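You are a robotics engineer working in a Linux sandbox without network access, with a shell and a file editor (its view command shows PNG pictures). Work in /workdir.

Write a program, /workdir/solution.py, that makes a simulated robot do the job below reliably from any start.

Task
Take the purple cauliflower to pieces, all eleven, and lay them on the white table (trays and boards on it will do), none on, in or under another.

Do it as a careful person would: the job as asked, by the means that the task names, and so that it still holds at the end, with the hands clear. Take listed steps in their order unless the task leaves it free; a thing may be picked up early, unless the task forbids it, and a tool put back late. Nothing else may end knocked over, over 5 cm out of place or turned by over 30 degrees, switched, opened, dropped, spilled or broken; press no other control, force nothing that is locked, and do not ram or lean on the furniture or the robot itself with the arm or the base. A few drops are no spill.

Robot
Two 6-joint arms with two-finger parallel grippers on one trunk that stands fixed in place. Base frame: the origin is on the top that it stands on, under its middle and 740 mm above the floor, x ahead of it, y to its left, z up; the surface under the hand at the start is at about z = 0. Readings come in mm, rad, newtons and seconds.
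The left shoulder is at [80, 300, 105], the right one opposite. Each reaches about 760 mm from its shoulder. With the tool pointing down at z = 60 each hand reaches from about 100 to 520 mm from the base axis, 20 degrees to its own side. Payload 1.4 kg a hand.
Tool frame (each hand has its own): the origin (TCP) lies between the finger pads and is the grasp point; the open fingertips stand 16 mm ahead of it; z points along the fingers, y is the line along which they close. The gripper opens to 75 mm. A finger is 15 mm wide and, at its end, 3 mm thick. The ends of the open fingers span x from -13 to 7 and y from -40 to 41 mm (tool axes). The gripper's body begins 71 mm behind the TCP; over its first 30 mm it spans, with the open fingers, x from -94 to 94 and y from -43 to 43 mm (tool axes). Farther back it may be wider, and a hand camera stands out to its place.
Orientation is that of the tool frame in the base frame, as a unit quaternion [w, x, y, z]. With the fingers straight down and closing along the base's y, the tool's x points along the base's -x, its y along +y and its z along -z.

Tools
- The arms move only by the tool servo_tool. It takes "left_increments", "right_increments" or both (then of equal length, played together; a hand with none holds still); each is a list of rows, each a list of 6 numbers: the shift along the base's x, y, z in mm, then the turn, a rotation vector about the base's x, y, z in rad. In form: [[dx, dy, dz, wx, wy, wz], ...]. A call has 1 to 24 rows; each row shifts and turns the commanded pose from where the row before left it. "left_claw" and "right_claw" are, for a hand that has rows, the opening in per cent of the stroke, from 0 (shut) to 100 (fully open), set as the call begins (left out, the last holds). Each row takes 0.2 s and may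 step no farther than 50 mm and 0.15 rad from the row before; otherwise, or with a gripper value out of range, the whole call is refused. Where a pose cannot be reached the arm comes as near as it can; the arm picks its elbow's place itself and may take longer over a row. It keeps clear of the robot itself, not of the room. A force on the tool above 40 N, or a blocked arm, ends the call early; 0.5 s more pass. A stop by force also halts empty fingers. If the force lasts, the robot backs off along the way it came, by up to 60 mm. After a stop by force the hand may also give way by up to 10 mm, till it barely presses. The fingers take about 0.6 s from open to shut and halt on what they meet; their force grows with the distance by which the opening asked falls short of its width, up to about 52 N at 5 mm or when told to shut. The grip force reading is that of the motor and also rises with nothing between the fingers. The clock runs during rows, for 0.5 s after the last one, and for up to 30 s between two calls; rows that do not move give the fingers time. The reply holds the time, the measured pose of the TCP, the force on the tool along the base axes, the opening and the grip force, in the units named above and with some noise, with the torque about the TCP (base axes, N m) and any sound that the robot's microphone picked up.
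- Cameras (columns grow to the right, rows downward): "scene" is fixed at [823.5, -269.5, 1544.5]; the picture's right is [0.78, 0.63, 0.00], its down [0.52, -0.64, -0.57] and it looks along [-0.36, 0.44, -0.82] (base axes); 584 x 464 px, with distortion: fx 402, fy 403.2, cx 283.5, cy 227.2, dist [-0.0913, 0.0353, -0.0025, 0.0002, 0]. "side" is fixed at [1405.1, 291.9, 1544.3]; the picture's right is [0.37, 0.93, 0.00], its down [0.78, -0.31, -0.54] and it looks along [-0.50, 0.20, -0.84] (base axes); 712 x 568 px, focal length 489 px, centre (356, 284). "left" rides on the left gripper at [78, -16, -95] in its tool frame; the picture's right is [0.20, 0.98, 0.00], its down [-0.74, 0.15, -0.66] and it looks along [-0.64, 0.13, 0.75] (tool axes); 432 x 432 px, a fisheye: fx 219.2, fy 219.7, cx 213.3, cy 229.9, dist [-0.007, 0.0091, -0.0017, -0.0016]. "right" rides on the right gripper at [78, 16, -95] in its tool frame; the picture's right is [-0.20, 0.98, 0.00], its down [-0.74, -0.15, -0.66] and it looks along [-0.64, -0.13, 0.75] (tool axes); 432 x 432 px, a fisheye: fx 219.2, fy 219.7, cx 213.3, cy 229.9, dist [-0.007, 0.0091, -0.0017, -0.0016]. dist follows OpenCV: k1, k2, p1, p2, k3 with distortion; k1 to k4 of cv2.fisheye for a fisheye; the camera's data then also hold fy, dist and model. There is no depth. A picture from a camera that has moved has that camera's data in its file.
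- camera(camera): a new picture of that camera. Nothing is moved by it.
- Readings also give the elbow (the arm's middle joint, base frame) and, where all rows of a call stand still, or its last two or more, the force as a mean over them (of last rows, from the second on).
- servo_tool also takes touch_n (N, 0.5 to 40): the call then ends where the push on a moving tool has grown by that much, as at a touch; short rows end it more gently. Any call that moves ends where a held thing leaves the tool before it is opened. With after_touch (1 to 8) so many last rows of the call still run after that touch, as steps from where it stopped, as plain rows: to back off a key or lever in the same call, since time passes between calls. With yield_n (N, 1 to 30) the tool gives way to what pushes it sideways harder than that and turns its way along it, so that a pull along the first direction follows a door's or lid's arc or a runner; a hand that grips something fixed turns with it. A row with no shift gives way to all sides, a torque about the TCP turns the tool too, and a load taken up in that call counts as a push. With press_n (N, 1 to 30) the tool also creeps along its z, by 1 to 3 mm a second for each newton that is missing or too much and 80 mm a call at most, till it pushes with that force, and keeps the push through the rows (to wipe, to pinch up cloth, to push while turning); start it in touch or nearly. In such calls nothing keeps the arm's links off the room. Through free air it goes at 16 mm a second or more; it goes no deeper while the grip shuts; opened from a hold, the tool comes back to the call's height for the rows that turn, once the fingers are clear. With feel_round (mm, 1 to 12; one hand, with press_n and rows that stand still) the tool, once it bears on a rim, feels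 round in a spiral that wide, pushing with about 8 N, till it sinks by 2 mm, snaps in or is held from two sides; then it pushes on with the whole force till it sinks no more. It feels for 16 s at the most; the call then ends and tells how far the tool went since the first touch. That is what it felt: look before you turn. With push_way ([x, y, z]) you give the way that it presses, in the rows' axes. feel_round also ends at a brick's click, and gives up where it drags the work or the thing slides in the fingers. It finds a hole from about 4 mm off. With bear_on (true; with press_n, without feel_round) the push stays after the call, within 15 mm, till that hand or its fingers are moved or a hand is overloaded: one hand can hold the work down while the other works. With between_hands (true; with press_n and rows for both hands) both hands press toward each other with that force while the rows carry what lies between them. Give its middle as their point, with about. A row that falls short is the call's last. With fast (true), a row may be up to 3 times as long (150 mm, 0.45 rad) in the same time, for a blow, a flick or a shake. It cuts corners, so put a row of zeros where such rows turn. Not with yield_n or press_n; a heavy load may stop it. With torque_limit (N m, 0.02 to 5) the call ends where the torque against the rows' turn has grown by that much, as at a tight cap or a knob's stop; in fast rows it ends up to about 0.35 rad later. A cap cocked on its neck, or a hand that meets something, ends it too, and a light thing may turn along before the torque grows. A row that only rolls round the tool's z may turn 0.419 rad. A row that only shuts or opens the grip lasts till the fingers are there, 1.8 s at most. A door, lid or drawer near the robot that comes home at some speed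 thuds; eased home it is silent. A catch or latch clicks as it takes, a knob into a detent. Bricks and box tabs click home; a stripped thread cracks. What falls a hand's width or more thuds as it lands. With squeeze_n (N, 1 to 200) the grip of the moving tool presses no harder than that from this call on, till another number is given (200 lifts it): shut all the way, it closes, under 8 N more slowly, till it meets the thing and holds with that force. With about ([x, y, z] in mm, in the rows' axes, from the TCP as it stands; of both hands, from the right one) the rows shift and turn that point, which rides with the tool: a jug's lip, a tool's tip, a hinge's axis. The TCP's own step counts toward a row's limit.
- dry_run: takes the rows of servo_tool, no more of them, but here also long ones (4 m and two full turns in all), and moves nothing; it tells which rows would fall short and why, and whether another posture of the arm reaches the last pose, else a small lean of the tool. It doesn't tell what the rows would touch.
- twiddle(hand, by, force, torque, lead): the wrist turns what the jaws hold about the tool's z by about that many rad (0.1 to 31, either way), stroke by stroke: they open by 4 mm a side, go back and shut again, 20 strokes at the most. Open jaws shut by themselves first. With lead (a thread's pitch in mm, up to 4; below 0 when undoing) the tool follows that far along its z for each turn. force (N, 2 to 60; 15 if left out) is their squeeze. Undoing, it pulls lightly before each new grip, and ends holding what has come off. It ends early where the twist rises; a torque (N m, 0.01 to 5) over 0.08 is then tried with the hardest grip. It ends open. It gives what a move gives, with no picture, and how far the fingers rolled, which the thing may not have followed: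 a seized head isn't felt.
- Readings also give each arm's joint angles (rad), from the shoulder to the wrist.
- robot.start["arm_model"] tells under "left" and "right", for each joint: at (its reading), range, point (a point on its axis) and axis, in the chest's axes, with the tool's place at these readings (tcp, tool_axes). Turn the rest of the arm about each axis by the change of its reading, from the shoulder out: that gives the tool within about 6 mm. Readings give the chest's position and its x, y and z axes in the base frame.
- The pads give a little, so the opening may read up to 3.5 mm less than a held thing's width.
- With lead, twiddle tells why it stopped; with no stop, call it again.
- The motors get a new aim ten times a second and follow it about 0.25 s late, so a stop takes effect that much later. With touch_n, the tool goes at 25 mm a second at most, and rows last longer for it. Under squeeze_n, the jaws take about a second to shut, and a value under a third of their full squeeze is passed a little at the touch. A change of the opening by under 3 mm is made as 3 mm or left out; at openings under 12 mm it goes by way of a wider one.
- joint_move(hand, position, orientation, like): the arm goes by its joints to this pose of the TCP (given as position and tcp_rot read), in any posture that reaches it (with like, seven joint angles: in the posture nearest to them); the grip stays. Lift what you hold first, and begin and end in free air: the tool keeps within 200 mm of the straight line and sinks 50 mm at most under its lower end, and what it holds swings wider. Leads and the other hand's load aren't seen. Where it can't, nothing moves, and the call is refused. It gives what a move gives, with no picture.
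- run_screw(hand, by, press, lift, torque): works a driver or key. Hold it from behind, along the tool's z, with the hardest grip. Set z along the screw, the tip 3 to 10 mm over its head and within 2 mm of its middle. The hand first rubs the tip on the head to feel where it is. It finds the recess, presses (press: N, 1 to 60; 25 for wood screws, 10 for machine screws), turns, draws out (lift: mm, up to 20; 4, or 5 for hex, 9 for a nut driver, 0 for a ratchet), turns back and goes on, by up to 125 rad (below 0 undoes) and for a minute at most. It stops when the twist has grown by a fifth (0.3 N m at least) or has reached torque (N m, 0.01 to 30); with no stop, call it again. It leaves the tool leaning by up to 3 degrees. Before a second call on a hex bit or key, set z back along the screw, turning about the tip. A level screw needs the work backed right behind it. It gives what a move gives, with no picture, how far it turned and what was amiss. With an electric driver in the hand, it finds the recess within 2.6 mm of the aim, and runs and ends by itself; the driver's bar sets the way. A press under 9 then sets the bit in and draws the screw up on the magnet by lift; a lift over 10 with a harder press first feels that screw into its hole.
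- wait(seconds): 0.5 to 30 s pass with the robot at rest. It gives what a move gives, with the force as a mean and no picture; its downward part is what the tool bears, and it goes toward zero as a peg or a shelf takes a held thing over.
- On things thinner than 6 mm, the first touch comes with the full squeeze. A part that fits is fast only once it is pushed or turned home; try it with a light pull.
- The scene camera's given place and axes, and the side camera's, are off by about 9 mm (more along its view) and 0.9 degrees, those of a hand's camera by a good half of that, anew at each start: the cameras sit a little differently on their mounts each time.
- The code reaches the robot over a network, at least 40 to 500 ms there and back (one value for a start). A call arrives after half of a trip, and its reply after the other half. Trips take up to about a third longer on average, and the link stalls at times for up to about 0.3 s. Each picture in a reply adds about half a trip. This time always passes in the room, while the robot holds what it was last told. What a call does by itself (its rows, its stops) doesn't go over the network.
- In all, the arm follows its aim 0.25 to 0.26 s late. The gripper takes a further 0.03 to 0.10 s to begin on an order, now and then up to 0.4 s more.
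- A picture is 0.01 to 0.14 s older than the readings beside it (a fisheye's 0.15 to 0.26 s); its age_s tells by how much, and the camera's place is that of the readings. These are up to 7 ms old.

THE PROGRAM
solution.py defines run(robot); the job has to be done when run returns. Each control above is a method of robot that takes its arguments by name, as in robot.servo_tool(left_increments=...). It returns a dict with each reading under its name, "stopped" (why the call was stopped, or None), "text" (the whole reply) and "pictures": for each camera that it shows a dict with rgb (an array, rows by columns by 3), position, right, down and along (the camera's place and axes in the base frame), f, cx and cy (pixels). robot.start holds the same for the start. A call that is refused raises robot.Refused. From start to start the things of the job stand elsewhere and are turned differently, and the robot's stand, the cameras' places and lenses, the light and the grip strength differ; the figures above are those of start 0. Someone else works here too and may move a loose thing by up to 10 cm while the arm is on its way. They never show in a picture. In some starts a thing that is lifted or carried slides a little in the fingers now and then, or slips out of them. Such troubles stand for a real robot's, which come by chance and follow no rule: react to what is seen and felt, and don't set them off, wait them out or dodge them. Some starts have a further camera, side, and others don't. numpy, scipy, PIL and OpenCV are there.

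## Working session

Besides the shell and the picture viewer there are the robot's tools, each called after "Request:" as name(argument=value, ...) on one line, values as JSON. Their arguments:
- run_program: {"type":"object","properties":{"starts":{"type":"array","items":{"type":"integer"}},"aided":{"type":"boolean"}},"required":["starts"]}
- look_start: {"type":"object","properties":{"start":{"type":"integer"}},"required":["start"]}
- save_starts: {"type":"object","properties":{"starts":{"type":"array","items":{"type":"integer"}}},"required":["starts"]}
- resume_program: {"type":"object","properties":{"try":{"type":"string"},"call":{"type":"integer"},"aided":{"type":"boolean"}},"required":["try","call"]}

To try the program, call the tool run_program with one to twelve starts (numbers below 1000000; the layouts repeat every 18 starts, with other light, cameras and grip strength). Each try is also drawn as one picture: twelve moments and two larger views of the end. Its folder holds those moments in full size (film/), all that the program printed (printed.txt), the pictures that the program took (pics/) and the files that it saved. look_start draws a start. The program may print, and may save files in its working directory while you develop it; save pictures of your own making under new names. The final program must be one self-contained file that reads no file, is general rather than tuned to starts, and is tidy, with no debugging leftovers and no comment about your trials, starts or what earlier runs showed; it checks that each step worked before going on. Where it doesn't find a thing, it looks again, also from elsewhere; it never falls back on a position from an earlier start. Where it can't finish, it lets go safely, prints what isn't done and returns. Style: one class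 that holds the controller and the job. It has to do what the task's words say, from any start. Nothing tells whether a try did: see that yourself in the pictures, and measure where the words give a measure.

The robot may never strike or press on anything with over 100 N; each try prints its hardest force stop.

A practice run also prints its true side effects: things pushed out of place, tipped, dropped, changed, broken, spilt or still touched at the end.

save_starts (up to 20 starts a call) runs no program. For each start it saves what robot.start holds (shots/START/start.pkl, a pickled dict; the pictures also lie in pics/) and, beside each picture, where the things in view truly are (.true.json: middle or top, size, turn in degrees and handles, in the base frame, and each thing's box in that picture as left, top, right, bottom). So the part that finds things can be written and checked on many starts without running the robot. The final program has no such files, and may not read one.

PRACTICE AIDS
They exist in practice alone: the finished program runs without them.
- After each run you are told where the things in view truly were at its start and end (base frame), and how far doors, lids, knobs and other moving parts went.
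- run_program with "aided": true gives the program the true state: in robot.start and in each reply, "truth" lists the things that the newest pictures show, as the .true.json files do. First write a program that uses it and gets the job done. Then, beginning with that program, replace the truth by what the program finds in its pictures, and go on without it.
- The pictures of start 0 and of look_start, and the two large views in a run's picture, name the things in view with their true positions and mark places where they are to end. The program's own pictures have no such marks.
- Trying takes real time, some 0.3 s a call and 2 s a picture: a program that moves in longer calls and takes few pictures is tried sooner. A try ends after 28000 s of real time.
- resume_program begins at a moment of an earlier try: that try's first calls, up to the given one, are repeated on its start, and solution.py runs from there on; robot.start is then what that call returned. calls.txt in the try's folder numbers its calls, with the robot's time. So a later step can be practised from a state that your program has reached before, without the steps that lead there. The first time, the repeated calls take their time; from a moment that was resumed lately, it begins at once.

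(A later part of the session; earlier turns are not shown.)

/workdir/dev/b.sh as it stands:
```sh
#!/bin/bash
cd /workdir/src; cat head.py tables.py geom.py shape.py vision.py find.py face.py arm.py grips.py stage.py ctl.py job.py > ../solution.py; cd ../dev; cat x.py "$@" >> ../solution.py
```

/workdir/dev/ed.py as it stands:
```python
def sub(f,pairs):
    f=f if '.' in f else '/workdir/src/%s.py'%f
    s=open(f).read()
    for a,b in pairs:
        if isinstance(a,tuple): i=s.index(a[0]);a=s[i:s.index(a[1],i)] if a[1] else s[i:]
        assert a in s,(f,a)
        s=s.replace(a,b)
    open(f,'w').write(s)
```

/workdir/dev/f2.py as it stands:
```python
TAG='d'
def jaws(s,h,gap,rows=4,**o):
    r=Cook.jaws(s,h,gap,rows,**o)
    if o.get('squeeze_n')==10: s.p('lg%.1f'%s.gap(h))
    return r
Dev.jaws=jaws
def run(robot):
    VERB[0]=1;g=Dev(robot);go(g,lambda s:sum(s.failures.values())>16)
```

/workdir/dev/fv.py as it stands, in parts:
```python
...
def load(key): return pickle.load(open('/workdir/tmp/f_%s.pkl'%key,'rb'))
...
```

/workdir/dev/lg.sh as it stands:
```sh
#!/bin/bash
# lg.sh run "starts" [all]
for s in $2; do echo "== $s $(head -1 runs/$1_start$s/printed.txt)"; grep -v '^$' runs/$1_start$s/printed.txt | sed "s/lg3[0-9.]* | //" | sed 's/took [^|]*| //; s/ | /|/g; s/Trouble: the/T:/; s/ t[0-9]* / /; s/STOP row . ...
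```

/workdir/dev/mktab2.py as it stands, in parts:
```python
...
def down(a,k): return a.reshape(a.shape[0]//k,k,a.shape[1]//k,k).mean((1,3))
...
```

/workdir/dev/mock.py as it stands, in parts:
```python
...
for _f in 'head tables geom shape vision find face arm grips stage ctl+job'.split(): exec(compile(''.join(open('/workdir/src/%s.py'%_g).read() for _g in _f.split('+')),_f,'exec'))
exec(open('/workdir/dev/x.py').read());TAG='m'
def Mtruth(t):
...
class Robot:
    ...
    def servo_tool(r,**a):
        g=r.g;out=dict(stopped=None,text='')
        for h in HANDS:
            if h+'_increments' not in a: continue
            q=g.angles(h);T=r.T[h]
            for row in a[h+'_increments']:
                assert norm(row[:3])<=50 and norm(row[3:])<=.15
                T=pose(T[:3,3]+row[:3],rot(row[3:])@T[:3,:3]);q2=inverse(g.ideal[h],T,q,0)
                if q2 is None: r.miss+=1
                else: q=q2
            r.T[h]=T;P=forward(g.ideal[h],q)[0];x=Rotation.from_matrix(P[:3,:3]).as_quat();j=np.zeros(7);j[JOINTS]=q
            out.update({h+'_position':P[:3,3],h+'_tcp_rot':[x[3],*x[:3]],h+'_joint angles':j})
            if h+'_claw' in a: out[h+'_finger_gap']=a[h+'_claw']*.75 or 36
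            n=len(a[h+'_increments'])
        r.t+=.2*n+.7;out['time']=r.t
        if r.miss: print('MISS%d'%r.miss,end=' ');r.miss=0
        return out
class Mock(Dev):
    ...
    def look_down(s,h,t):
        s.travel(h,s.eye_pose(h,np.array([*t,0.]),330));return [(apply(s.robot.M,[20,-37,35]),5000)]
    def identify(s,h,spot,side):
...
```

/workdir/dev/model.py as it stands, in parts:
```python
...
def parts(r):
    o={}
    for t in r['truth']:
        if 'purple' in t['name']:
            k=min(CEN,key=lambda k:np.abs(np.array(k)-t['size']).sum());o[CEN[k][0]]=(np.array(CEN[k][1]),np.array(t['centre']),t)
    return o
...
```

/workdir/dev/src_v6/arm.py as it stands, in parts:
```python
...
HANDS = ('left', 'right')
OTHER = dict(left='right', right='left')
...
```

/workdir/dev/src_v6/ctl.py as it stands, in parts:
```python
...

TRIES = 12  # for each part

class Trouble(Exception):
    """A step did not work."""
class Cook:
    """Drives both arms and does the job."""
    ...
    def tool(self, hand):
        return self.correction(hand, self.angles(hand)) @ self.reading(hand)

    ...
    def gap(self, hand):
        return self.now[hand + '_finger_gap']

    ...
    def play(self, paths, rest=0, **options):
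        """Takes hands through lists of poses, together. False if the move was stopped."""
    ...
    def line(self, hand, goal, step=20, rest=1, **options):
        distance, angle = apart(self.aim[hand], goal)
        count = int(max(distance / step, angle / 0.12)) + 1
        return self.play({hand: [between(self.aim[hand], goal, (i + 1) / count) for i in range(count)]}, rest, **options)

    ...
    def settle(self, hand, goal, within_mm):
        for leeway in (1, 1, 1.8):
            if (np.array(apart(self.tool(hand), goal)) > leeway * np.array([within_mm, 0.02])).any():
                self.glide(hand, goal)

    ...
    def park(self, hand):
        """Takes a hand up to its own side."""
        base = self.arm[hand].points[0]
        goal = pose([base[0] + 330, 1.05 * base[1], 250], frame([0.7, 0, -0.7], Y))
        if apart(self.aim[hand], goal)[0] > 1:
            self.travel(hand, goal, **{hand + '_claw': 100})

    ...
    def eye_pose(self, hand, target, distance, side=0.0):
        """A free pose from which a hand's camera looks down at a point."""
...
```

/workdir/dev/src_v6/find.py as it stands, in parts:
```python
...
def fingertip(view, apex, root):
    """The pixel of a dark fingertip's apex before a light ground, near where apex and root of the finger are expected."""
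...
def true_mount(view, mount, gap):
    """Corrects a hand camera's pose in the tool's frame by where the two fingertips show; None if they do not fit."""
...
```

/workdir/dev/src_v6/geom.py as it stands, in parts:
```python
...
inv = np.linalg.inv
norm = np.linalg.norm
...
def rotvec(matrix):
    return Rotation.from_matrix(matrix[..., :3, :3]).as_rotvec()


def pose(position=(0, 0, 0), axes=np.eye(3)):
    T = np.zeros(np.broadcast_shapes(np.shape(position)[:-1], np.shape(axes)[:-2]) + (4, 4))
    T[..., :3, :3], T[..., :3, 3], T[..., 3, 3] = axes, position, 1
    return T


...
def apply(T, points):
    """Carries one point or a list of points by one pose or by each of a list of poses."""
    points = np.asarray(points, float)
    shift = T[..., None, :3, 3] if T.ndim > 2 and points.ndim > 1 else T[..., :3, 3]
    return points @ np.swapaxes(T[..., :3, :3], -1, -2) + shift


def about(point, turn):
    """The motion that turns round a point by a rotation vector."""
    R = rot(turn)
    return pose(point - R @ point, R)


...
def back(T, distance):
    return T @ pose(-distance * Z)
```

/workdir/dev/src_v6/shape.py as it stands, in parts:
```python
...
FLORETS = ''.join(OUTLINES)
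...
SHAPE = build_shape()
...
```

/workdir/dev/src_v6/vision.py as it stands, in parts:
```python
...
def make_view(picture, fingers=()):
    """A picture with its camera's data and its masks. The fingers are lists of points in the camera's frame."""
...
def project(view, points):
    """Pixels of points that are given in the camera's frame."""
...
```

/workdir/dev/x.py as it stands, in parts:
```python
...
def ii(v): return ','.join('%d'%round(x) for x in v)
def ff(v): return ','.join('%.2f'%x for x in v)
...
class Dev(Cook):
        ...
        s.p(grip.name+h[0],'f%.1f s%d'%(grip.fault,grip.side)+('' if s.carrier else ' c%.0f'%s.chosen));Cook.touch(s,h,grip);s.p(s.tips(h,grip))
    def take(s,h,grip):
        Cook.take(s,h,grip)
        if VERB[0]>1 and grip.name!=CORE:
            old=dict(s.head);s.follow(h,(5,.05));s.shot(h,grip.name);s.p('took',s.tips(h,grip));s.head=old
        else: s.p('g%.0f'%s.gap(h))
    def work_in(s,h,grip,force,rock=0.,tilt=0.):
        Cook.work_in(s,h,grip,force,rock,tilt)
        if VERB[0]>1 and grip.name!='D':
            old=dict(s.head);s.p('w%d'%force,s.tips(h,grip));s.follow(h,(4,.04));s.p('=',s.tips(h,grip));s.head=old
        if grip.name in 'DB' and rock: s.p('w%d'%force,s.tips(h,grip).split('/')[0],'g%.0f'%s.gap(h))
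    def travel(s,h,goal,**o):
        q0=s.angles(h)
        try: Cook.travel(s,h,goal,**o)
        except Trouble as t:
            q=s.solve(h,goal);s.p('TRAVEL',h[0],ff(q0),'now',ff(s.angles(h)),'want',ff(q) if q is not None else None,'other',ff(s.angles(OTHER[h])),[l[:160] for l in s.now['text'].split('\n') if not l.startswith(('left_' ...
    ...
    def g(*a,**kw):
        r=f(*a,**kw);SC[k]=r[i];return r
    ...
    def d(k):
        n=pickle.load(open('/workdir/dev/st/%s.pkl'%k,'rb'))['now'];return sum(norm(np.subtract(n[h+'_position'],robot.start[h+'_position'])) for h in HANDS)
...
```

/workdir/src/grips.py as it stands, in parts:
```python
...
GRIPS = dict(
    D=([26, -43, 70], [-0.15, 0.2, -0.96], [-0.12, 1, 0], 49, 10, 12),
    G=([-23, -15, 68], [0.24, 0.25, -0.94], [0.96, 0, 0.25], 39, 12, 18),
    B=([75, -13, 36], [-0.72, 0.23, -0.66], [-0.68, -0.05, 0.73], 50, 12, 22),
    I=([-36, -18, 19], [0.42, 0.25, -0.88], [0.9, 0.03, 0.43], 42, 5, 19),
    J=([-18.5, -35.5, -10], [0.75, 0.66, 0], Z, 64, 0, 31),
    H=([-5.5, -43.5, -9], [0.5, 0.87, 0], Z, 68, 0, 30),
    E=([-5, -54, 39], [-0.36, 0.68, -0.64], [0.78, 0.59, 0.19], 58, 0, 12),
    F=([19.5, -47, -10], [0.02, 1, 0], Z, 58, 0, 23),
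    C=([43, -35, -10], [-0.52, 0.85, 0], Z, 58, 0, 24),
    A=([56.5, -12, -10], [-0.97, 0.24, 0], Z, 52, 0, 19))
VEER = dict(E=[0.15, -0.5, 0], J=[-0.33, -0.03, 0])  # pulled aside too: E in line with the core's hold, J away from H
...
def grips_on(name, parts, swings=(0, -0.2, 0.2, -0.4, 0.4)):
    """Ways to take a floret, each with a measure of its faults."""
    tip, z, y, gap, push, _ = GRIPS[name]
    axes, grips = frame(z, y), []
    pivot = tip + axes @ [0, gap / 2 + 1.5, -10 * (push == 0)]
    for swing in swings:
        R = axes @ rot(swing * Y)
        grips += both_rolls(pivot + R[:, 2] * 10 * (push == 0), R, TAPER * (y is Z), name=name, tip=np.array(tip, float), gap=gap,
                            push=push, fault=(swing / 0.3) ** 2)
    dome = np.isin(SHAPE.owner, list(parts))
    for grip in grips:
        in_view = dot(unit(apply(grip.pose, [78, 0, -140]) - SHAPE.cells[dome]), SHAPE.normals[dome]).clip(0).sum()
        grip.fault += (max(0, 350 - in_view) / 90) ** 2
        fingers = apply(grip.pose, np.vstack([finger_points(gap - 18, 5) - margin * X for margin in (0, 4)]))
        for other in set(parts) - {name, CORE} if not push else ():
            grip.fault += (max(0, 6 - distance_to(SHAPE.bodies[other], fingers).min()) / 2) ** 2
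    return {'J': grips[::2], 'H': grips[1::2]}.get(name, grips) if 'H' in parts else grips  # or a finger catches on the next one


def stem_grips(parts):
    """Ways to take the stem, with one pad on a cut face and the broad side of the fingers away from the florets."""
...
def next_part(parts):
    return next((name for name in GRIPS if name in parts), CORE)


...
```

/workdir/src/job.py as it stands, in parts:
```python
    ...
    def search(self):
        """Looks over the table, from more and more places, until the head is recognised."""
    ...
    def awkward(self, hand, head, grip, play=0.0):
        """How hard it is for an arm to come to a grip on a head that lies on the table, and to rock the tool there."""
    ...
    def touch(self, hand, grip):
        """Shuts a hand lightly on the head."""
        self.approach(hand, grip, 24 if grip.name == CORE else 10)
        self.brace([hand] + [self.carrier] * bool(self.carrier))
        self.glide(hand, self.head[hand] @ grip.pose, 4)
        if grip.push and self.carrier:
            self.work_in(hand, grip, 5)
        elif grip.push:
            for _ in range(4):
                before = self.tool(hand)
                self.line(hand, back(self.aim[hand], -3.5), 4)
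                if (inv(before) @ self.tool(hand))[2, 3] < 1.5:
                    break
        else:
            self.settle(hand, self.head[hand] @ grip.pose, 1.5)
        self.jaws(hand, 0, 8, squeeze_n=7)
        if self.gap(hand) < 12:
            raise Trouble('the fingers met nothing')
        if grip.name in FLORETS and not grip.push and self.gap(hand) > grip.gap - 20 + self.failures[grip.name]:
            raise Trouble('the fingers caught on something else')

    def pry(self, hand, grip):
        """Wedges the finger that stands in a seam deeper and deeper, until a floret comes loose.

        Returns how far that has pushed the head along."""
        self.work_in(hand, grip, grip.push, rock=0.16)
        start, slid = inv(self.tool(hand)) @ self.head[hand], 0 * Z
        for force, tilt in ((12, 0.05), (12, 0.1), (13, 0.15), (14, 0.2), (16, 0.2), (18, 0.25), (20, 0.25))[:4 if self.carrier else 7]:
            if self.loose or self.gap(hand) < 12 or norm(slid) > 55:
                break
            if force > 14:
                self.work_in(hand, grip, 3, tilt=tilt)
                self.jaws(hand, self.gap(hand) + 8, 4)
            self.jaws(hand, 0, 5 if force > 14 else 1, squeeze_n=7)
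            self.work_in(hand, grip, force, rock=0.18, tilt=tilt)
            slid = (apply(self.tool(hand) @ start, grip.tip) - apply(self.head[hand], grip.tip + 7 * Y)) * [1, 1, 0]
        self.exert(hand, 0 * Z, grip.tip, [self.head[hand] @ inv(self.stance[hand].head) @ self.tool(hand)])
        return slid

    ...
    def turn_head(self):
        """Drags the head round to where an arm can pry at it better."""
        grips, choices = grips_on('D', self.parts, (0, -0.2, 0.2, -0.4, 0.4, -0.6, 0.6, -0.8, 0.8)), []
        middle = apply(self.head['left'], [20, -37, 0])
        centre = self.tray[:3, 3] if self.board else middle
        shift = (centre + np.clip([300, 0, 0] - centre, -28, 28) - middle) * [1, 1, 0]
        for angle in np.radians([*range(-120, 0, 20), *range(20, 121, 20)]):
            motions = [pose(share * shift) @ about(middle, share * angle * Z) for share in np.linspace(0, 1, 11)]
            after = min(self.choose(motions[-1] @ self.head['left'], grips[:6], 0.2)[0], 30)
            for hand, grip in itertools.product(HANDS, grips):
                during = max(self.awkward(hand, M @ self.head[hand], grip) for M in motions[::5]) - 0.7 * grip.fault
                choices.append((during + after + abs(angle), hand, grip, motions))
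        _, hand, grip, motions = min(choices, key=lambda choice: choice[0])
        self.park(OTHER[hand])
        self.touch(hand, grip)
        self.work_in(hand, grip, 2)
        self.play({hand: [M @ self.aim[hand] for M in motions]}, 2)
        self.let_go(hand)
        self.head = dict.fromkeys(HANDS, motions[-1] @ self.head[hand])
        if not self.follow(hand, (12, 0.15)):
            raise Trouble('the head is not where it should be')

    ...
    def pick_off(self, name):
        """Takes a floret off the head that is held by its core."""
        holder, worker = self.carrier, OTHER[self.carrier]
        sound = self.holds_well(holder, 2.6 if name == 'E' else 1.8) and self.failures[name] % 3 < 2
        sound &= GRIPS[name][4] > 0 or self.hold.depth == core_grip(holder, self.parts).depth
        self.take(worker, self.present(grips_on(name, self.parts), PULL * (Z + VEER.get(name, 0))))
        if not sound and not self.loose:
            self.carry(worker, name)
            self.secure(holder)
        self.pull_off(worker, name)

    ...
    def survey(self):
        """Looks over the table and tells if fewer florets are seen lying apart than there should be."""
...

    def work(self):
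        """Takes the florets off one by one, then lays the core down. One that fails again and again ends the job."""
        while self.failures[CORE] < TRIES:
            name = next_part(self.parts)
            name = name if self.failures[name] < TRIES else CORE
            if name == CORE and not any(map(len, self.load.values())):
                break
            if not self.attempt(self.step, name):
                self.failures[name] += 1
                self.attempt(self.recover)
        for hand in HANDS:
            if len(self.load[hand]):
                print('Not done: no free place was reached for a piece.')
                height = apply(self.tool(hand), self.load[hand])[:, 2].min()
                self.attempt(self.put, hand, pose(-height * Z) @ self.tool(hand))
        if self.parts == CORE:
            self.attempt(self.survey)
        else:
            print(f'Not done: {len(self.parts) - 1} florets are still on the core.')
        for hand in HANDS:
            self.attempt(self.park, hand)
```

```bash
cd /workdir; W=620 bash dev/lg.sh 150 "108" all
```

```text
== 108 key d1095
key d1095
@0 ABCDEFGHIJK: new 482,76|id l 482,76,30 True 0.70 434,125,12 yaw3 up 0.00,-0.00,1.00|cal 0,0,0,0,0,0 0,-1,1,3,2,-1 mount 2:10,-4,-5 0:0,0,0|
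@8 ABCDEFGHIJK: TURN|Dl f7.1 s-1 c12|34,-39,72/31,-1,80 g36|LEFTl|l0.08!|T: head is not where it should be
@33 ABCDEFGHIJK: new 493,73|id l 493,73,30 True 0.66 444,121,11 yaw8 up -0.00,-0.01,1.00|
@38 ABCDEFGHIJK: TURN|Dl f7.1 s-1 c3|33,-39,75/29,-1,83 g36|l0.69 14,7,2 5° |yaw-105|
@56 ABCDEFGHIJK: TURN|Dr f4.0 s1 c70|22,-36,77/19,-2,84 g32|STOP row 12 (right hand): held thing left tool|r0.79 13,4,0 16° |yaw-129|
@74 ABCDEFGHIJK: TURN|Dl f0.0 s-1 c73|25,-36,68/22,-1,75 g32|l0.32!|T: head is not where it should be
@98 ABCDEFGHIJK: new 385,119|id l 385,119,30 True 0.85 408,102,11 yaw-159 up 0.01,-0.00,1.00|
@102 ABCDEFGHIJK: Dl f0.4 s1 c1|26,-34,69/23,1,77 g34|w10 21,-26,66 g34|w12 16,-18,61 g34|w12 11,-10,57 g34|w13 6,-3,52 g34|<pop>|w14 -2,3,50 g33|l0.66 -5,13,-28 6° |lay 304,250|
@133 ABCEFGHIJK: Gl f1.8 s1 c2|-14,-6,69/10,-7,74 g21|g18|l0.15 4,15,5 10° |
@151 ABCEFGHIJK: st0 337,3,105 up1.0|Kr f0.0 s-1|r0.62 5,5,-1 2° |21,-20,4/21,-20,44 g37|g36|r0.64 -12,-13,6 15° |HOLD 0.64 8,6,-15 10,11,-4° g36.0|SECURE|Trouble: a pose is out of reach
<pop>|
@181 ABCEFGHIJK: l0.07!|l0.00!|st0 341,-7,108 up1.0|Kr f0.0 s-1|r0.23!|T: head is not where it was
@191 ABCEFGHIJK: l0.09!|l0.00!|st0 334,0,96 up1.0|Kr f0.0 s-1|r0.25!|T: head is not where it was
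@201 ABCEFGHIJK: SETDOWN|lay 301,3|
@207 ABCEFGHIJK: new 294,34 395,-14|id l 294,34,30 True 0.74 338,-3,5 yaw-178 up -0.12,-0.00,0.99|
@211 ABCEFHIJK: Br f0.0 s1 c0|61,-12,45/40,-14,69 g30|w12 50,6,38 g30|g26|r0.00!|
@230 ABCEFHIJK: r0.00!|r0.00!|st23 250,-33,72 up0.9|Kl f0.0 s1|l0.67 -11,32,1 13° |16,-16,-1/16,-16,39 g37|g37|l0.53 8,-2,-1 3° |HOLD 0.53 7,-3,-4 1,3,-2° g36.7|SECURE|hold 0.55 -1,-2,-3 -4,0,2° g36.7|
@266 ABCEFHIJK: INSPECT|hold 0.53 0,-2,-2 -4,0,2° g36.7|st0 316,5,78 up0.9|0.65|
@273 ABCEFHIJK: hold 0.54 -1,-2,-2 -3,0,1° g36.7|st5 355,60,111 up0.4|Br f0.0 s-1|72,-19,43/48,-20,69 g32|w12 61,-16,38 g30|<pop>|w12 51,-16,34 g30|<snap>|g27|<pop>|+F21 (19:18) g27,37|lay 460,-248|
@305 ACEFHIJK: hold 0.61 -3,0,-1 -3,0,-1° g36.4|st9 380,13,155 up0.5|Ir f0.0 s1|-39,-19,27/-11,-18,41 g28|g24|<pop>|+F21 (19:19) g21,36|new 287,-107|lay 355,-257|
@336 ACEFHJK: hold 0.82 -1,-1,-3 -6,0,0° g36.4|st20 388,144,249 up0.9|Jr f11.4 s-1|T: fingers caught on something else
@357 ACEFHJK: INSPECT|hold 0.75 0,-1,-2 -5,0,-1° g36.4|st0 314,6,83 up1.0|0.63|
@363 ACEFHJK: hold 0.55 1,-1,-4 -5,1,-1° g36.4|st20 421,153,248 up0.9|Jr f11.4 s-1|T: fingers caught on something else
@383 ACEFHJK: INSPECT|hold 0.70 -1,-1,-1 -6,-1,-1° g36.4|st0 313,5,84 up1.0|0.61|
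@389 ACEFHJK: hold 0.56 -1,0,-2 -7,0,-1° g36.4|st21 411,123,255 up0.9|Jr f11.4 s-1|T: fingers caught on something else
@410 ACEFHJK: INSPECT|hold 0.74 -1,-1,-2 -6,-1,-2° g36.4|st0 314,1,81 up1.0|0.63|
@416 ACEFHJK: hold 0.59 -3,0,0 -7,-1,-2° g36.4|st23 391,140,250 up0.9|Jr f11.4 s-1|T: fingers caught on something else
@438 ACEFHJK: INSPECT|hold 0.72 -2,-1,-1 -7,-1,-1° g36.0|st0 324,3,78 up0.9|0.67|
@444 ACEFHJK: hold 0.61 -1,-1,-2 -6,-1,-2° g36.0|st23 315,38,408 up0.4|Jr f9.3 s-1|T: fingers caught on something else
@466 ACEFHJK: INSPECT|hold 0.64 -2,0,-1 -5,-2,-3° g36.0|st0 317,2,76 up0.9|0.66|
@472 ACEFHJK: hold 0.52 -4,1,0 -3,-3,-5° g36.0|st22 406,165,254 up0.9|Jr f11.4 s-1|T: fingers caught on something else
@493 ACEFHJK: INSPECT|hold 0.68 -2,0,-1 -7,-3,-3° g36.0|st0 306,7,77 up1.0|0.59|
@499 ACEFHJK: hold 0.57 -2,0,-2 -8,-3,-2° g36.0|st21 419,73,258 up0.9|Jr f11.4 s-1|-22,-34,4/-23,-34,57 g49|g49|SECURE|<pop>|hold 0.75 3,-2,1 0,1,1° g36.7|<pop>|+F22 (20:20) g38,36|lay 569,-215|
@542 ACEFHK: INSPECT|HOLD 0.57 5,-1,-1 -5,5,1° g36.4|st0 314,3,91 up1.0|r0.62 -22,13,-5 3° |CENSUS ACEFK|0.62|
@549 ACEFK: hold 0.43 4,-1,-1 -1,4,-1° g36.4|st5 263,82,186 up0.6|Er f0.4 s1|2,-51,40/27,-32,46 g28|g23|LEFTr|<pop, thud>|+F21 (19:19) g0,36|T: floret slipped out of the fingers
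@577 ACEFK: INSPECT|HOLD 0.51 4,1,-1 -9,4,2° g36.0|st0 323,13,89 up1.0|CENSUS ACFK|0.68|
@582 ACFK: hold 0.61 3,0,0 -7,4,1° g36.0|st10 267,34,246 up0.5|Fr f1.8 s1|T: fingers caught on something else
@603 ACFK: 
END @603 cpu117 ACFK
```

```bash
cd /workdir; cat > dev/gs.py <<'E'
import re,glob,sys,collections
out=collections.defaultdict(list)
for f in sorted(sum((glob.glob('runs/%s_start*/printed.txt'%r) for r in sys.argv[2:]),[])):
    for l in open(f):
        m=re.search(r'\| ([JHEFCA])([lr]) f([\d.]+) s(-?1) \|(.*)',l)
        if not m or ' st' not in l: continue
        rest=m.group(5);t=re.search(r'(-?\d+),(-?\d+),(-?\d+)/\S+ g(\d+) \|(?: <[^|]*\|)? g(\d+)',rest)
        flag=('' if 'pull True' in rest and 'Trouble' not in rest else '!')+('2' if rest.count('pop')>1 else '')+('T' if 'thud' in rest else '')
        if not t: out[m.group(1)].append((0,'caught' if 'caught' in rest else 'shallow' if 'shallow' in rest else '?'));continue
        out[m.group(1)].append((int(t.group(4)),'%s>%s%s'%(t.group(4),t.group(5),flag)))
for k in sys.argv[1]: print(k,' '.join('%s×%d'%(a[1],n) for a,n in sorted(collections.Counter(out[k]).items())))
E
python3 dev/gs.py JHEFCA 137 147 149 150
python3 - <<'E'
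import pickle,numpy as np,sys
sys.argv=['x'];exec(open('dev/mock.py').read().split("if __name__")[0])
for k in ('d1095_336','d5627_170','d7164_188'):
    s=pickle.load(open('dev/st/%s.pkl'%k,'rb'))
    print(k,[(h,len(s['mounts'][h]),ii(s['mount'][h][:3,3]-s['nominal'][h][:3,3]),ii(np.degrees(rotvec(inv(s['nominal'][h])@s['mount'][h]))),[ii(m[:3,3]-s['nominal'][h][:3,3]) for m in s['mounts'][h]]) for h in HANDS])
for n in 'JHEFCA':
    P=SHAPE.bodies[n].points;print(n,ii(P.min(0)),ii(P.max(0)),'top',ii(P[P[:,2].argmax()]),'bot',ii(P[P[:,2].argmin()]))
E
```

```text
J ?×2 caught×6 28>28!2×1 30>28!×1 35>33×5 35>34×2 36>33×3 36>34×1 36>35×1 36>35!2T×1 37>33×3 37>34×2 38>34×6 39>34×2 39>36×1 41>38×1 41>382×2 41>39×1 41>402×1 42>40!×1 42>412T×1 49>492×1
H caught×2 39>37×2 40>37×2 40>38×4 41>38×8 42>38×12 42>39×3 43>38×2 43>382T×2 43>392T×1 48>48×1 49>38!T×1 49>382T×2 49>39!T×1 49>392×1 50>392×1 50>392T×1 50>49!T×1 51>382T×1 51>392T×1
E 28>23!T×1 32>28×2 32>30×2 32>30!T×1 32>31!×1 33>29×1 33>29!×1 33>30×9 33>30!×1 33>31×2 33>31!×1 34>29×3 34>30×4 34>30!×2 34>31×1 34>31!×1 35>29×1 35>30×9 35>30!×1 35>31×2 35>31!T×1 36>30×3 36>31×1
F ?×1 caught×1 28>25!T×1 29>28!×1 30>28×3 30>28!×1 30>29×1 31>28×1 31>29×15 31>29!×3 31>30×1 32>28×2 32>29×5 32>30×5 33>29×3 34>29×1 34>30×2 40>40!×1
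C caught×1 32>30×1 32>31×3 33>30×3 33>31×15 34>30×5 34>31×5 35>30×1 35>31×6 36>32×1
A 26>24×5 26>25×5 27>25×9 27>26×2 28>24×1 28>25×1 28>26×8 28>26!2×1 29>25×2 29>26×3 30>26×2
d1095_336 [('left', 5, '10,-4,-5', '0,0,0', ['10,-4,-4', '10,-4,-5', '10,-4,-5', '10,-4,-5', '10,-4,-5']), ('right', 0, '0,0,0', '0,0,0', [])]
d5627_170 [('left', 3, '-1,1,-3', '0,0,0', ['-1,1,-3', '-2,1,-3', '-1,1,-3']), ('right', 1, '10,3,-9', '0,0,0', ['10,3,-9'])]
d7164_188 [('left', 2, '6,0,-3', '0,0,0', ['6,0,-3', '6,0,-3']), ('right', 2, '5,1,0', '0,0,0', ['4,1,1', '5,1,0'])]
J -35,-66,0 -4,-16,48 top -17,-47,48 bot -6,-35,0
H -22,-81,0 17,-25,56 top -3,-54,56 bot 6,-39,0
E 5,-69,16 53,-17,71 top 15,-45,71 bot 26,-30,16
F 5,-86,0 45,-30,43 top 20,-68,43 bot 27,-34,0
C 26,-69,0 74,-16,43 top 55,-47,43 bot 43,-19,0
A 40,-36,0 86,0,37 top 74,-7,37 bot 48,0,0
```

```bash
cd /workdir; grep -n "def true_mount" -A48 src/*.py | cut -d- -f3- | cut -c1-170; grep -n "def finger_points" -A14 src/*.py | cut -d- -f3-; grep -n "def make_view" -A32 src/*.py | cut -d- -f3-; ls runs/150_start108/pics | head -30 | tr '\n' ' '; for r in 147 149 150; do grep -ohE 'mount [0-9]:[-0-9,]+ [0-9]:[-0-9,]+' runs/${r}_start*/printed.txt | sed 's/mount //; s/:[-0-9,]*//g' | tr '\n' ','; echo; done
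```

```text
src/find.py:122:def true_mount(view, mount, gap):
    """Corrects a hand camera's pose in the tool's frame by where the two fingertips show; None if they do not fit."""
    tips = np.array([[7, side * (gap / 2 + 1.3), 16] for side in (-1, 1)])
    expected = [project(view, apply(inv(mount), points)) for points in (tips, tips * [1, 1.12, 1] - 30 * Z)]
    seen = [fingertip(view, apex, root) for apex, root in zip(*expected)]
    if seen[0] is None or seen[1] is None:
        return None

    def moved(x):
        return pose(mount[:3, 3] + x[:3], rot(np.radians(x[3:])) @ mount[:3, :3])

    def misses(x):
        return np.r_[(project(view, apply(inv(moved(x)), tips)) - seen).ravel() / 0.4, x[:3] / 6, x[3:] / 0.4]

    fit = least_squares(misses, np.zeros(6))
    return moved(fit.x) if np.abs(fit.fun).max() < 3 else None
src/arm.py:115:def finger_points(gap, spacing=12):
    """Points on the two fingers, in the tool's frame."""
    outline = []
    for z in np.r_[np.arange(16, -26, -spacing), -38, -58]:
        edges = np.interp(-z, [-16, -6, 4, 25, 38, 54], [-3, -12, -21, -40, -60, -95]), np.interp(-z, [-16, 18], [7, 11])
        outline += [(x, z) for x in np.linspace(*edges, int((edges[1] - edges[0]) / (spacing * (1.6 - z / 30))) + 2)]
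    x, z = np.array(outline).T
    thick = np.interp(-z, [-16, 8, 42, 70], [3, 5, 28, 15])
    points = np.vstack([np.c_[x, side * (1e-3 + share * thick), z] for side in (-1, 1) for share in (0, 1)])
    return points + np.sign(points * Y) * np.asarray(gap)[..., None, None] / 2


def palm_points(camera):
    """Points on the rest of a gripper, with its camera."""
    ring = np.radians(np.arange(0, 360, 45))
src/vision.py:5:def make_view(picture, fingers=()):
    """A picture with its camera's data and its masks. The fingers are lists of points in the camera's frame."""
    rgb = np.asarray(picture['rgb']).astype(np.float32)
    soft = cv2.GaussianBlur(rgb, (0, 0), 0.7)
    white = soft[(soft.min(2) > 0.75 * soft.max(2)) & (soft.min(2) > 0.6 * np.percentile(soft, 85))]
    if len(white) > 1000:
        soft *= np.median(white.mean(1, keepdims=True) / white, 0)
    red, green, blue = soft[..., 0], soft[..., 1], soft[..., 2]
    purple = (np.minimum(red, blue) - green) / (np.maximum(red, blue) + 15)
    yellow = ((red + green) / 2 - blue) / (red + 15) * (green > 0.62 * red)
    mask = cv2.morphologyEx((purple > 0.11).astype(np.uint8), cv2.MORPH_OPEN, np.ones((2, 2)))
    view = SimpleNamespace(
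        grey=rgb.mean(2), soft=soft, purple=purple, yellow=yellow,
        mask=cv2.morphologyEx(mask, cv2.MORPH_CLOSE, np.ones((7, 7))),
        dark=((soft.max(2) < 0.42 * np.percentile(soft, 85)) & (purple < 0.11)).astype(np.float32),
        focal=np.array([picture['f'], picture.get('fy', picture['f'])]), centre=np.array([picture['cx'], picture['cy']]),
        fisheye=picture.get('model') == 'fisheye', dist=np.array(picture.get('dist', np.zeros(5)), float),
        pose=pose(picture['position'], square(np.column_stack([picture['right'], picture['down'], picture['along']]))))
    view.fingers = np.zeros_like(view.grey)
    for points in fingers:
        cv2.fillConvexPoly(view.fingers, cv2.convexHull(project(view, points).astype(np.int32)), 1)
    view.fingers = ndimage.maximum_filter(view.fingers, 9)
    return view


def project(view, points):
    """Pixels of points that are given in the camera's frame."""
    k = view.dist
    if view.fisheye:
        off = np.hypot(points[..., 0], points[..., 1]) + 1e-9
        angle = np.arctan2(off, points[..., 2])
        a = np.minimum(angle ** 2, 2.0)
        flat = points[..., :2] * (angle * (1 + a * (k[0] + a * (k[1] + a * (k[2] + a * k[3])))) / off)[..., None]
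000_left.json 000_left.png 000_right.json 000_right.png 000_scene.json 000_scene.png 000_side.json 000_side.png 004_left.json 004_left.png 006_left.json 006_left.png 010_right.json 010_right.png 014_left.json 014_left.png 017_left.json 017_left.png 019_left.json 019_left.png 038_left.json 038_left.png 048_left.json 048_left.png 050_left.json 050_left.png 053_left.json 053_left.png 055_left.json 055_left.png 3 2,3 2,2 2,2 2,3 2,3 2,2 2,3 2,3 2,3 2,3 2,3 2,
3 2,2 2,2 0,3 2,3 2,3 2,3 2,3 2,3 2,3 2,3 2,2 2,
1 2,3 1,2 2,3 2,3 2,3 2,2 0,3 2,3 2,3 2,2 2,3 2,
```

```bash
cd /workdir; grep -n "def fingertip" -A32 src/find.py | cut -d- -f2- | cut -c1-170; cat > dev/t53.py <<'E'
exec(open('dev/mock.py').read().split("if __name__")[0])
import glob
from PIL import Image
def load(f):
    j=json.load(open(f[:-4]+'.json'));j['rgb']=np.array(Image.open(f).convert('RGB'));return j
ims=[]
for a in sys.argv[1:]:
    d,key,h=a.split(':');s=pickle.load(open('dev/st/%s_0.pkl'%key,'rb'));nom=s['nominal'][h]
    for f in sorted(glob.glob('runs/%s/pics/*_%s.png'%(d,h)))[:2]:
        p=load(f);v=make_view(p);gap=75
        tips=np.array([[7,side*(gap/2+1.3),16] for side in (-1,1)])
        ex=[project(v,apply(inv(nom),q)) for q in (tips,tips*[1,1.12,1]-30*Z)]
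        seen=[fingertip(v,a_,r) for a_,r in zip(*ex)];m=true_mount(v,nom,gap)
        print(f,ex[0].round(1).tolist(),[None if x is None else x.round(1).tolist() for x in seen],None if m is None else ii(m[:3,3]-nom[:3,3]))
        im=p['rgb'][...,::-1].copy()
        for q in ex[0]: cv2.circle(im,tuple(q.astype(int).tolist()),2,(0,0,255),-1)
        for q in seen:
            if q is not None: cv2.circle(im,tuple(q.astype(int).tolist()),2,(0,255,0),-1)
        ims.append(im)
while len(ims)%2: ims.append(0*ims[0])
cv2.imwrite('tmp/v.png',np.vstack([np.hstack(ims[i:i+2]) for i in range(0,len(ims),2)]))
E
python3 dev/t53.py 150_start108:d1095:right 149_start92:d6882:right
```

```text
102:def fingertip(view, apex, root):
    """The pixel of a dark fingertip's apex before a light ground, near where apex and root of the finger are expected."""
    along = unit(apex - root)
    across = np.array([-along[1], along[0]])
    ahead, aside = np.arange(-45, 30, 0.25), np.arange(-32, 32.1, 0.25)
    strip = sample(cv2.GaussianBlur(view.grey, (0, 0), 0.5), apex + ahead[:, None, None] * along + aside[:, None] * across)
    light, dark, base = np.percentile(strip[-120:], 60), np.percentile(strip[:80], 8), slice(0, 40)
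    for _ in range(2):
        labels, count = ndimage.label(strip < (light + dark) / 2)
        sizes = np.bincount(labels[base].ravel(), minlength=count + 2)
        finger = labels == 1 + sizes[1:].argmax()
        top = np.flatnonzero(finger.any(1)).max(initial=0)
        if not 60 < top < len(ahead) - 24 or not finger[top - 60:top].any():
            return None
        column = np.nonzero(finger[top - 6:top + 1])[1].mean()
        light = np.median(strip[top + 8:top + 24, max(0, int(column) - 20):int(column) + 20])
        dark, base = np.percentile(strip[top - 60:top][finger[top - 60:top]], 25), slice(top - 60, top - 20)
    return apex + ahead[top] * along + (aside[0] + 0.25 * column) * across


def true_mount(view, mount, gap):
    """Corrects a hand camera's pose in the tool's frame by where the two fingertips show; None if they do not fit."""
    tips = np.array([[7, side * (gap / 2 + 1.3), 16] for side in (-1, 1)])
    expected = [project(view, apply(inv(mount), points)) for points in (tips, tips * [1, 1.12, 1] - 30 * Z)]
    seen = [fingertip(view, apex, root) for apex, root in zip(*expected)]
    if seen[0] is None or seen[1] is None:
        return None

    def moved(x):
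        return pose(mount[:3, 3] + x[:3], rot(np.radians(x[3:])) @ mount[:3, :3])

    def misses(x):
        return np.r_[(project(view, apply(inv(moved(x)), tips)) - seen).ravel() / 0.4, x[:3] / 6, x[3:] / 0.4]
runs/150_start108/pics/000_right.png [[151.9, 210.2], [274.7, 188.9]] [[133.3, 195.3], [265.1, 196.1]] None
runs/150_start108/pics/010_right.png [[151.9, 210.2], [274.7, 188.9]] [[154.1, 215.9], None] None
runs/149_start92/pics/000_right.png [[151.2, 210.6], [273.9, 189.3]] [[150.8, 211.5], [275.8, 189.1]] -1,-1,2
runs/149_start92/pics/010_right.png [[151.2, 210.6], [273.9, 189.3]] [[150.9, 211.6], [276.2, 189.1]] -1,-1,3
```

View /workdir/tmp/v.png

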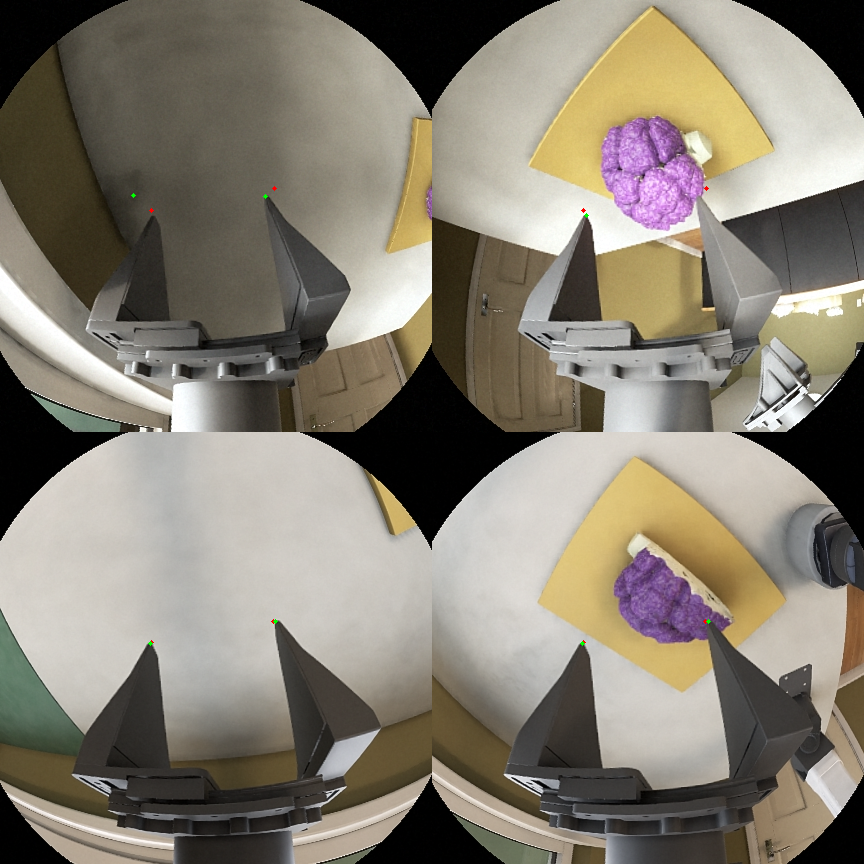

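```bash
cd /workdir; cat > dev/t54.py <<'E'
exec(open('dev/mock.py').read().split("if __name__")[0])
for n in map(int,sys.argv[1:]):
    r=Robot(n);g=Mock(r);M=r.M;mid=apply(M,[20,-37,0]);y0=np.degrees(np.arctan2(M[1,0],M[0,0]))
    sh=(np.clip([300,0,0]-mid,-28,28))*[1,1,0]
    print('start',n,'mid',ii(mid),'yaw%d'%y0);print(' '*22,' '.join('%3d'%y for y in range(0,360,20)))
    for h in HANDS:
      for gr in stem_grips(g.parts):
        v=[g.awkward(h,pose(sh)@about(mid,np.radians(yaw-y0)*Z)@M,gr)-gr.fault for yaw in range(0,360,20)]
        if sum(x<6 for x in v)>2: print(h[0],'%-17s'%ff(gr.pose[:3,2]),'%2d'%gr.side,' '.join('%3d'%min(x,99) for x in v))
E
python3 dev/t54.py 0
```

```text
start 0 mid 457,87,12 yaw4
                         0  20  40  60  80 100 120 140 160 180 200 220 240 260 280 300 320 340
l 0.50,0.00,-0.87   -1  62   0   0  52  99  99  99  99  99  99  99  99  35   0   1  74  99  99
l 0.26,0.00,-0.97   -1  74   0   0  11  54  99  99  99  99  99  99  96  25   0   4  84  99  99
l 0.00,0.00,-1.00   -1  97   7   0   1  15  41  80  99  99  99  81  42  16   1  13  99  99  99
```

```bash
cd /workdir; python3 - <<'E'
import sys; sys.path.insert(0,'dev')
from ed import sub
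sub('grips',[("Z, 68, 0, 30)","Z, 68, 0, 35)"),("58, 0, 12),\n    F","58, 0, 27.5),\n    F"),("Z, 58, 0, 23)","Z, 58, 0, 26.5)"),("Z, 58, 0, 24)","Z, 58, 0, 28)"),("Z, 52, 0, 19)","Z, 52, 0, 22)"),
("    return {'J': grips[::2], 'H': grips[1::2]}","    return {'J': grips[:6:2], 'H': grips[1::2]}")])
sub('job',[
(("        if grip.push and self.carrier:\n            self.work_in(hand, grip, 5)","    def pry(self"),'''        if not grip.push:
            return self.pinch(hand, grip)
        if self.carrier:
            self.work_in(hand, grip, 5)
        else:
            for _ in range(4):
                before = self.tool(hand)
                self.line(hand, back(self.aim[hand], -3.5), 4)
                if (inv(before) @ self.tool(hand))[2, 3] < 1.5:
                    break
        self.shut(hand)

    def shut(self, hand):
        """Shuts the fingers lightly on what is between them."""
        self.jaws(hand, 0, 8, squeeze_n=7)
        if self.gap(hand) < 12:
            raise Trouble('the fingers met nothing')

    def pinch(self, hand, grip):
        """Shuts the fingers on a part, and shifts them on a floret until their opening tells that they have it, and it alone."""
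        goal, inward = grip.pose, 2.5 * grip.way + 2 * np.cross(grip.way, Z)
        for _ in range(4):
            self.settle(hand, self.head[hand] @ goal, 1.5)
            self.shut(hand)
            excess = self.gap(hand) - GRIPS[grip.name][-1] - 5.5 if grip.name in FLORETS else 0
            if (excess if self.loose else abs(excess)) < 3.5 + self.failures[grip.name] / 2:
                return
            self.jaws(hand, grip.gap, 5)
            goal = pose(-np.sign(excess) * inward) @ goal
        raise Trouble('the fingers do not get a good hold on the floret')

'''),
("PULL * (Z + VEER.get(name, 0))))","PULL * (Z + (VEER[name] if name == 'E' else 0))))"),
("""        self.work_in(hand, grip, 2)
        self.play(""","""        self.work_in(hand, grip, 5, rock=0.1)
        self.work_in(hand, grip, 2)
        self.play("""),
('''    def work(self):
        """Takes the florets off one by one, then lays the core down. One that fails again and again ends the job."""
''','''    def check_cameras(self):
        """Has each hand look at its fingers over the table, from more and more places, until it knows how its camera sits."""
        for hand in HANDS:
            for x, share in ((450, 0.75), (330, 0.75), (520, 0.5), (400, 0.4), (280, 0.5), (480, 0.9)):
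                if len(self.mounts[hand]) < 3:
                    self.look_down(hand, (x, share * self.arm[hand].points[0][1]))

    def work(self):
        """Takes the florets off one by one, then lays the core down. One that fails again and again ends the job."""
        self.check_cameras()
'''),
])
sub('ctl',[("TRIES = 12","TRIES = 15")])
sub('dev/x.py',[("    def take(s,h,grip):","    def shut(s,h):\n        Cook.shut(s,h);s.shuts=getattr(s,'shuts',[])+[s.gap(h)]\n    def pinch(s,h,grip):\n        s.shuts=[]\n        try: Cook.pinch(s,h,grip)\n        finally:\n            if len(s.shuts)>1: s.p('PINCH',ii(s.shuts))\n    def take(s,h,grip):")])
sub('dev/f2.py',[(">16",">22")])
sub('dev/mock.py',[("a[h+'_claw']*.75 or 36","a[h+'_claw']*.75 or (36 if g.parts[0]=='Z' or h==g.carrier or g.held!='K' else GRIPS.get(next_part(g.parts),[30])[-1]+5)"),("        s.travel(h,s.eye_pose(h,np.array([*t,0.]),330));","        s.p('look',h,ii(t));s.travel(h,s.eye_pose(h,np.array([*t,0.]),330));")])
E
grep -n "way" src/grips.py | head; python3 dev/mock.py 1 | cut -c1-330
```

```text
6:# side goes, the way that the fingers point, the way to the other finger, the opening to come with, the force with
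19:VEER = dict(E=[0.15, -0.5, 0], J=[-0.33, -0.03, 0])  # pulled aside too: E in line with the core's hold, J away from H
26:    return [SimpleNamespace(pose=pose(middle - R @ TIP, R), way=axes[:, 2], side=side, **rest) for side, R in zip((-1, 1), rolls)]
49:    """Ways to take the stem, with one pad on a cut face and the broad side of the fingers away from the florets."""
83:    """The ways in which what is left of the head may lie on a level top, the steadiest first."""
86:    ways = np.vstack([-Z, Y, SPHERE])
87:    height = ((points - middle) @ ways.T).max(0)
88:    steady = height < np.where(ways @ ways.T > 0.94, height, 999).min(1) + 1.5
91:        if steady[i] and (ways[downs] @ ways[i]).max() < 0.92:
93:    return [pose((height[i] + middle @ ways[i]) * Z, frame(-ways[i], np.cross(ways[i], [1, 0, 0.01])).T) for i in downs]

== start 1look left 450,225 | look left 330,225 | look left 520,150 | look left 400,120 | look left 280,150 | look left 480,270 | look right 450,-225 | look right 330,-225 | look right 520,-150 | look right 400,-120 | look right 280,-150 | look right 480,-270 | 
@12 t32 ABCDEFGHIJK: look left 300,0 | 168,-31,12 yaw87 | cal 0,0,0,0,0,0 0,0,0,0,0,0 mount 1:-4,-3,-1 1:6,-2,4 | 
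@17 t50 ABCDEFGHIJK: D l f0.4 s1 cost0.4 | lay 318,145 | 
@45 t115 ABCEFGHIJK: G r f0.4 s-1 cost0.5 | 
@63 t150 ABCEFGHIJK: st3 343,-32,113 up1.0 | K l f0.0 s1  | 
@82 t191 ABCEFGHIJK: st5 407,62,202 up0.3 | G r f0.0 s1  | lay 489,-251 | 
@107 t251 ABCEFHIJK: st6 348,62,125 up0.4 | B r f0.0 s-1  | lay 386,-226 | 
@135 t318 ACEFHIJK: st14 277,9,185 up0.5 | I r f1.8 s1  | lay 478,-143 | 
@156 t365 ACEFHJK: st19 474,-96,241 up0.6 | J r f9.3 s-1  | SECURE | lay 583,-249 | 
@189 t432 ACEFHK: st8 348,-15,192 up0.4 | H r f0.0 s1  | lay 280,-246 | 
@212 t483 ACEFK: st4 264,66,193 up0.6 | E r f0.4 s1  | lay 374,-102 | 
@234 t531 ACFK: st10 278,49,227 up0.5 | F r f1.8 s1  | lay 458,-41 | 
@258 t587 ACK: st7 419,9,133 up0.1 | C r f0.4 s1  | lay 356,17 | 
@282 t642 AK: st5 301,57,122 up0.2 | A r f0.0 s1  | lay 568,-142 | 
@305 t694 K: INSPECT | st0 322,7,94 up0.9 | 
@309 t706 K: 
@310 t709 K: lay 439,235 | SURVEY | look left 260,150 | look right 260,-150 | look left 480,150 | look right 480,-150 | Not sure: only 1 of the 10 florets are seen lying apart on the table.

end K t749 cpu27
```

```bash
cd /workdir; python3 - <<'E'
import sys; sys.path.insert(0,'dev')
from ed import sub
sub('job',[(("    def survey(self","    def check_cameras"),'''    def survey(self):
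        """Looks over the table, from more and more places, and tells if fewer florets are seen lying apart than there should be."""
        spots = []
        for x, y in (260, -150), (480, -150), (480, 150), (260, 150), (180, 20), (580, -20), (380, -290), (380, 290):
            hand = HANDS[y < 0]
            self.park(OTHER[hand])
            for spot, _ in self.look_down(hand, (x, y)):
                if all(norm(spot - other) > 40 for other in spots):
                    spots.append(spot)
            if len(spots) >= len(FLORETS):
                return
        print(f'Not sure: only {len(spots)} of the {len(FLORETS)} florets are seen lying apart on the table.')

''')])
E
python3 dev/mock.py 1 | tail -3 | cut -c1-330; bash dev/b.sh f2.py
```

```text
@310 t709 K: lay 439,235 | SURVEY | look right 260,-150 | look right 480,-150 | look left 480,150 | look left 260,150 | look left 180,20 | look right 580,-20 | look right 380,-290 | look left 380,290 | Not sure: only 1 of the 10 florets are seen lying apart on the table.

end K t763 cpu27
```

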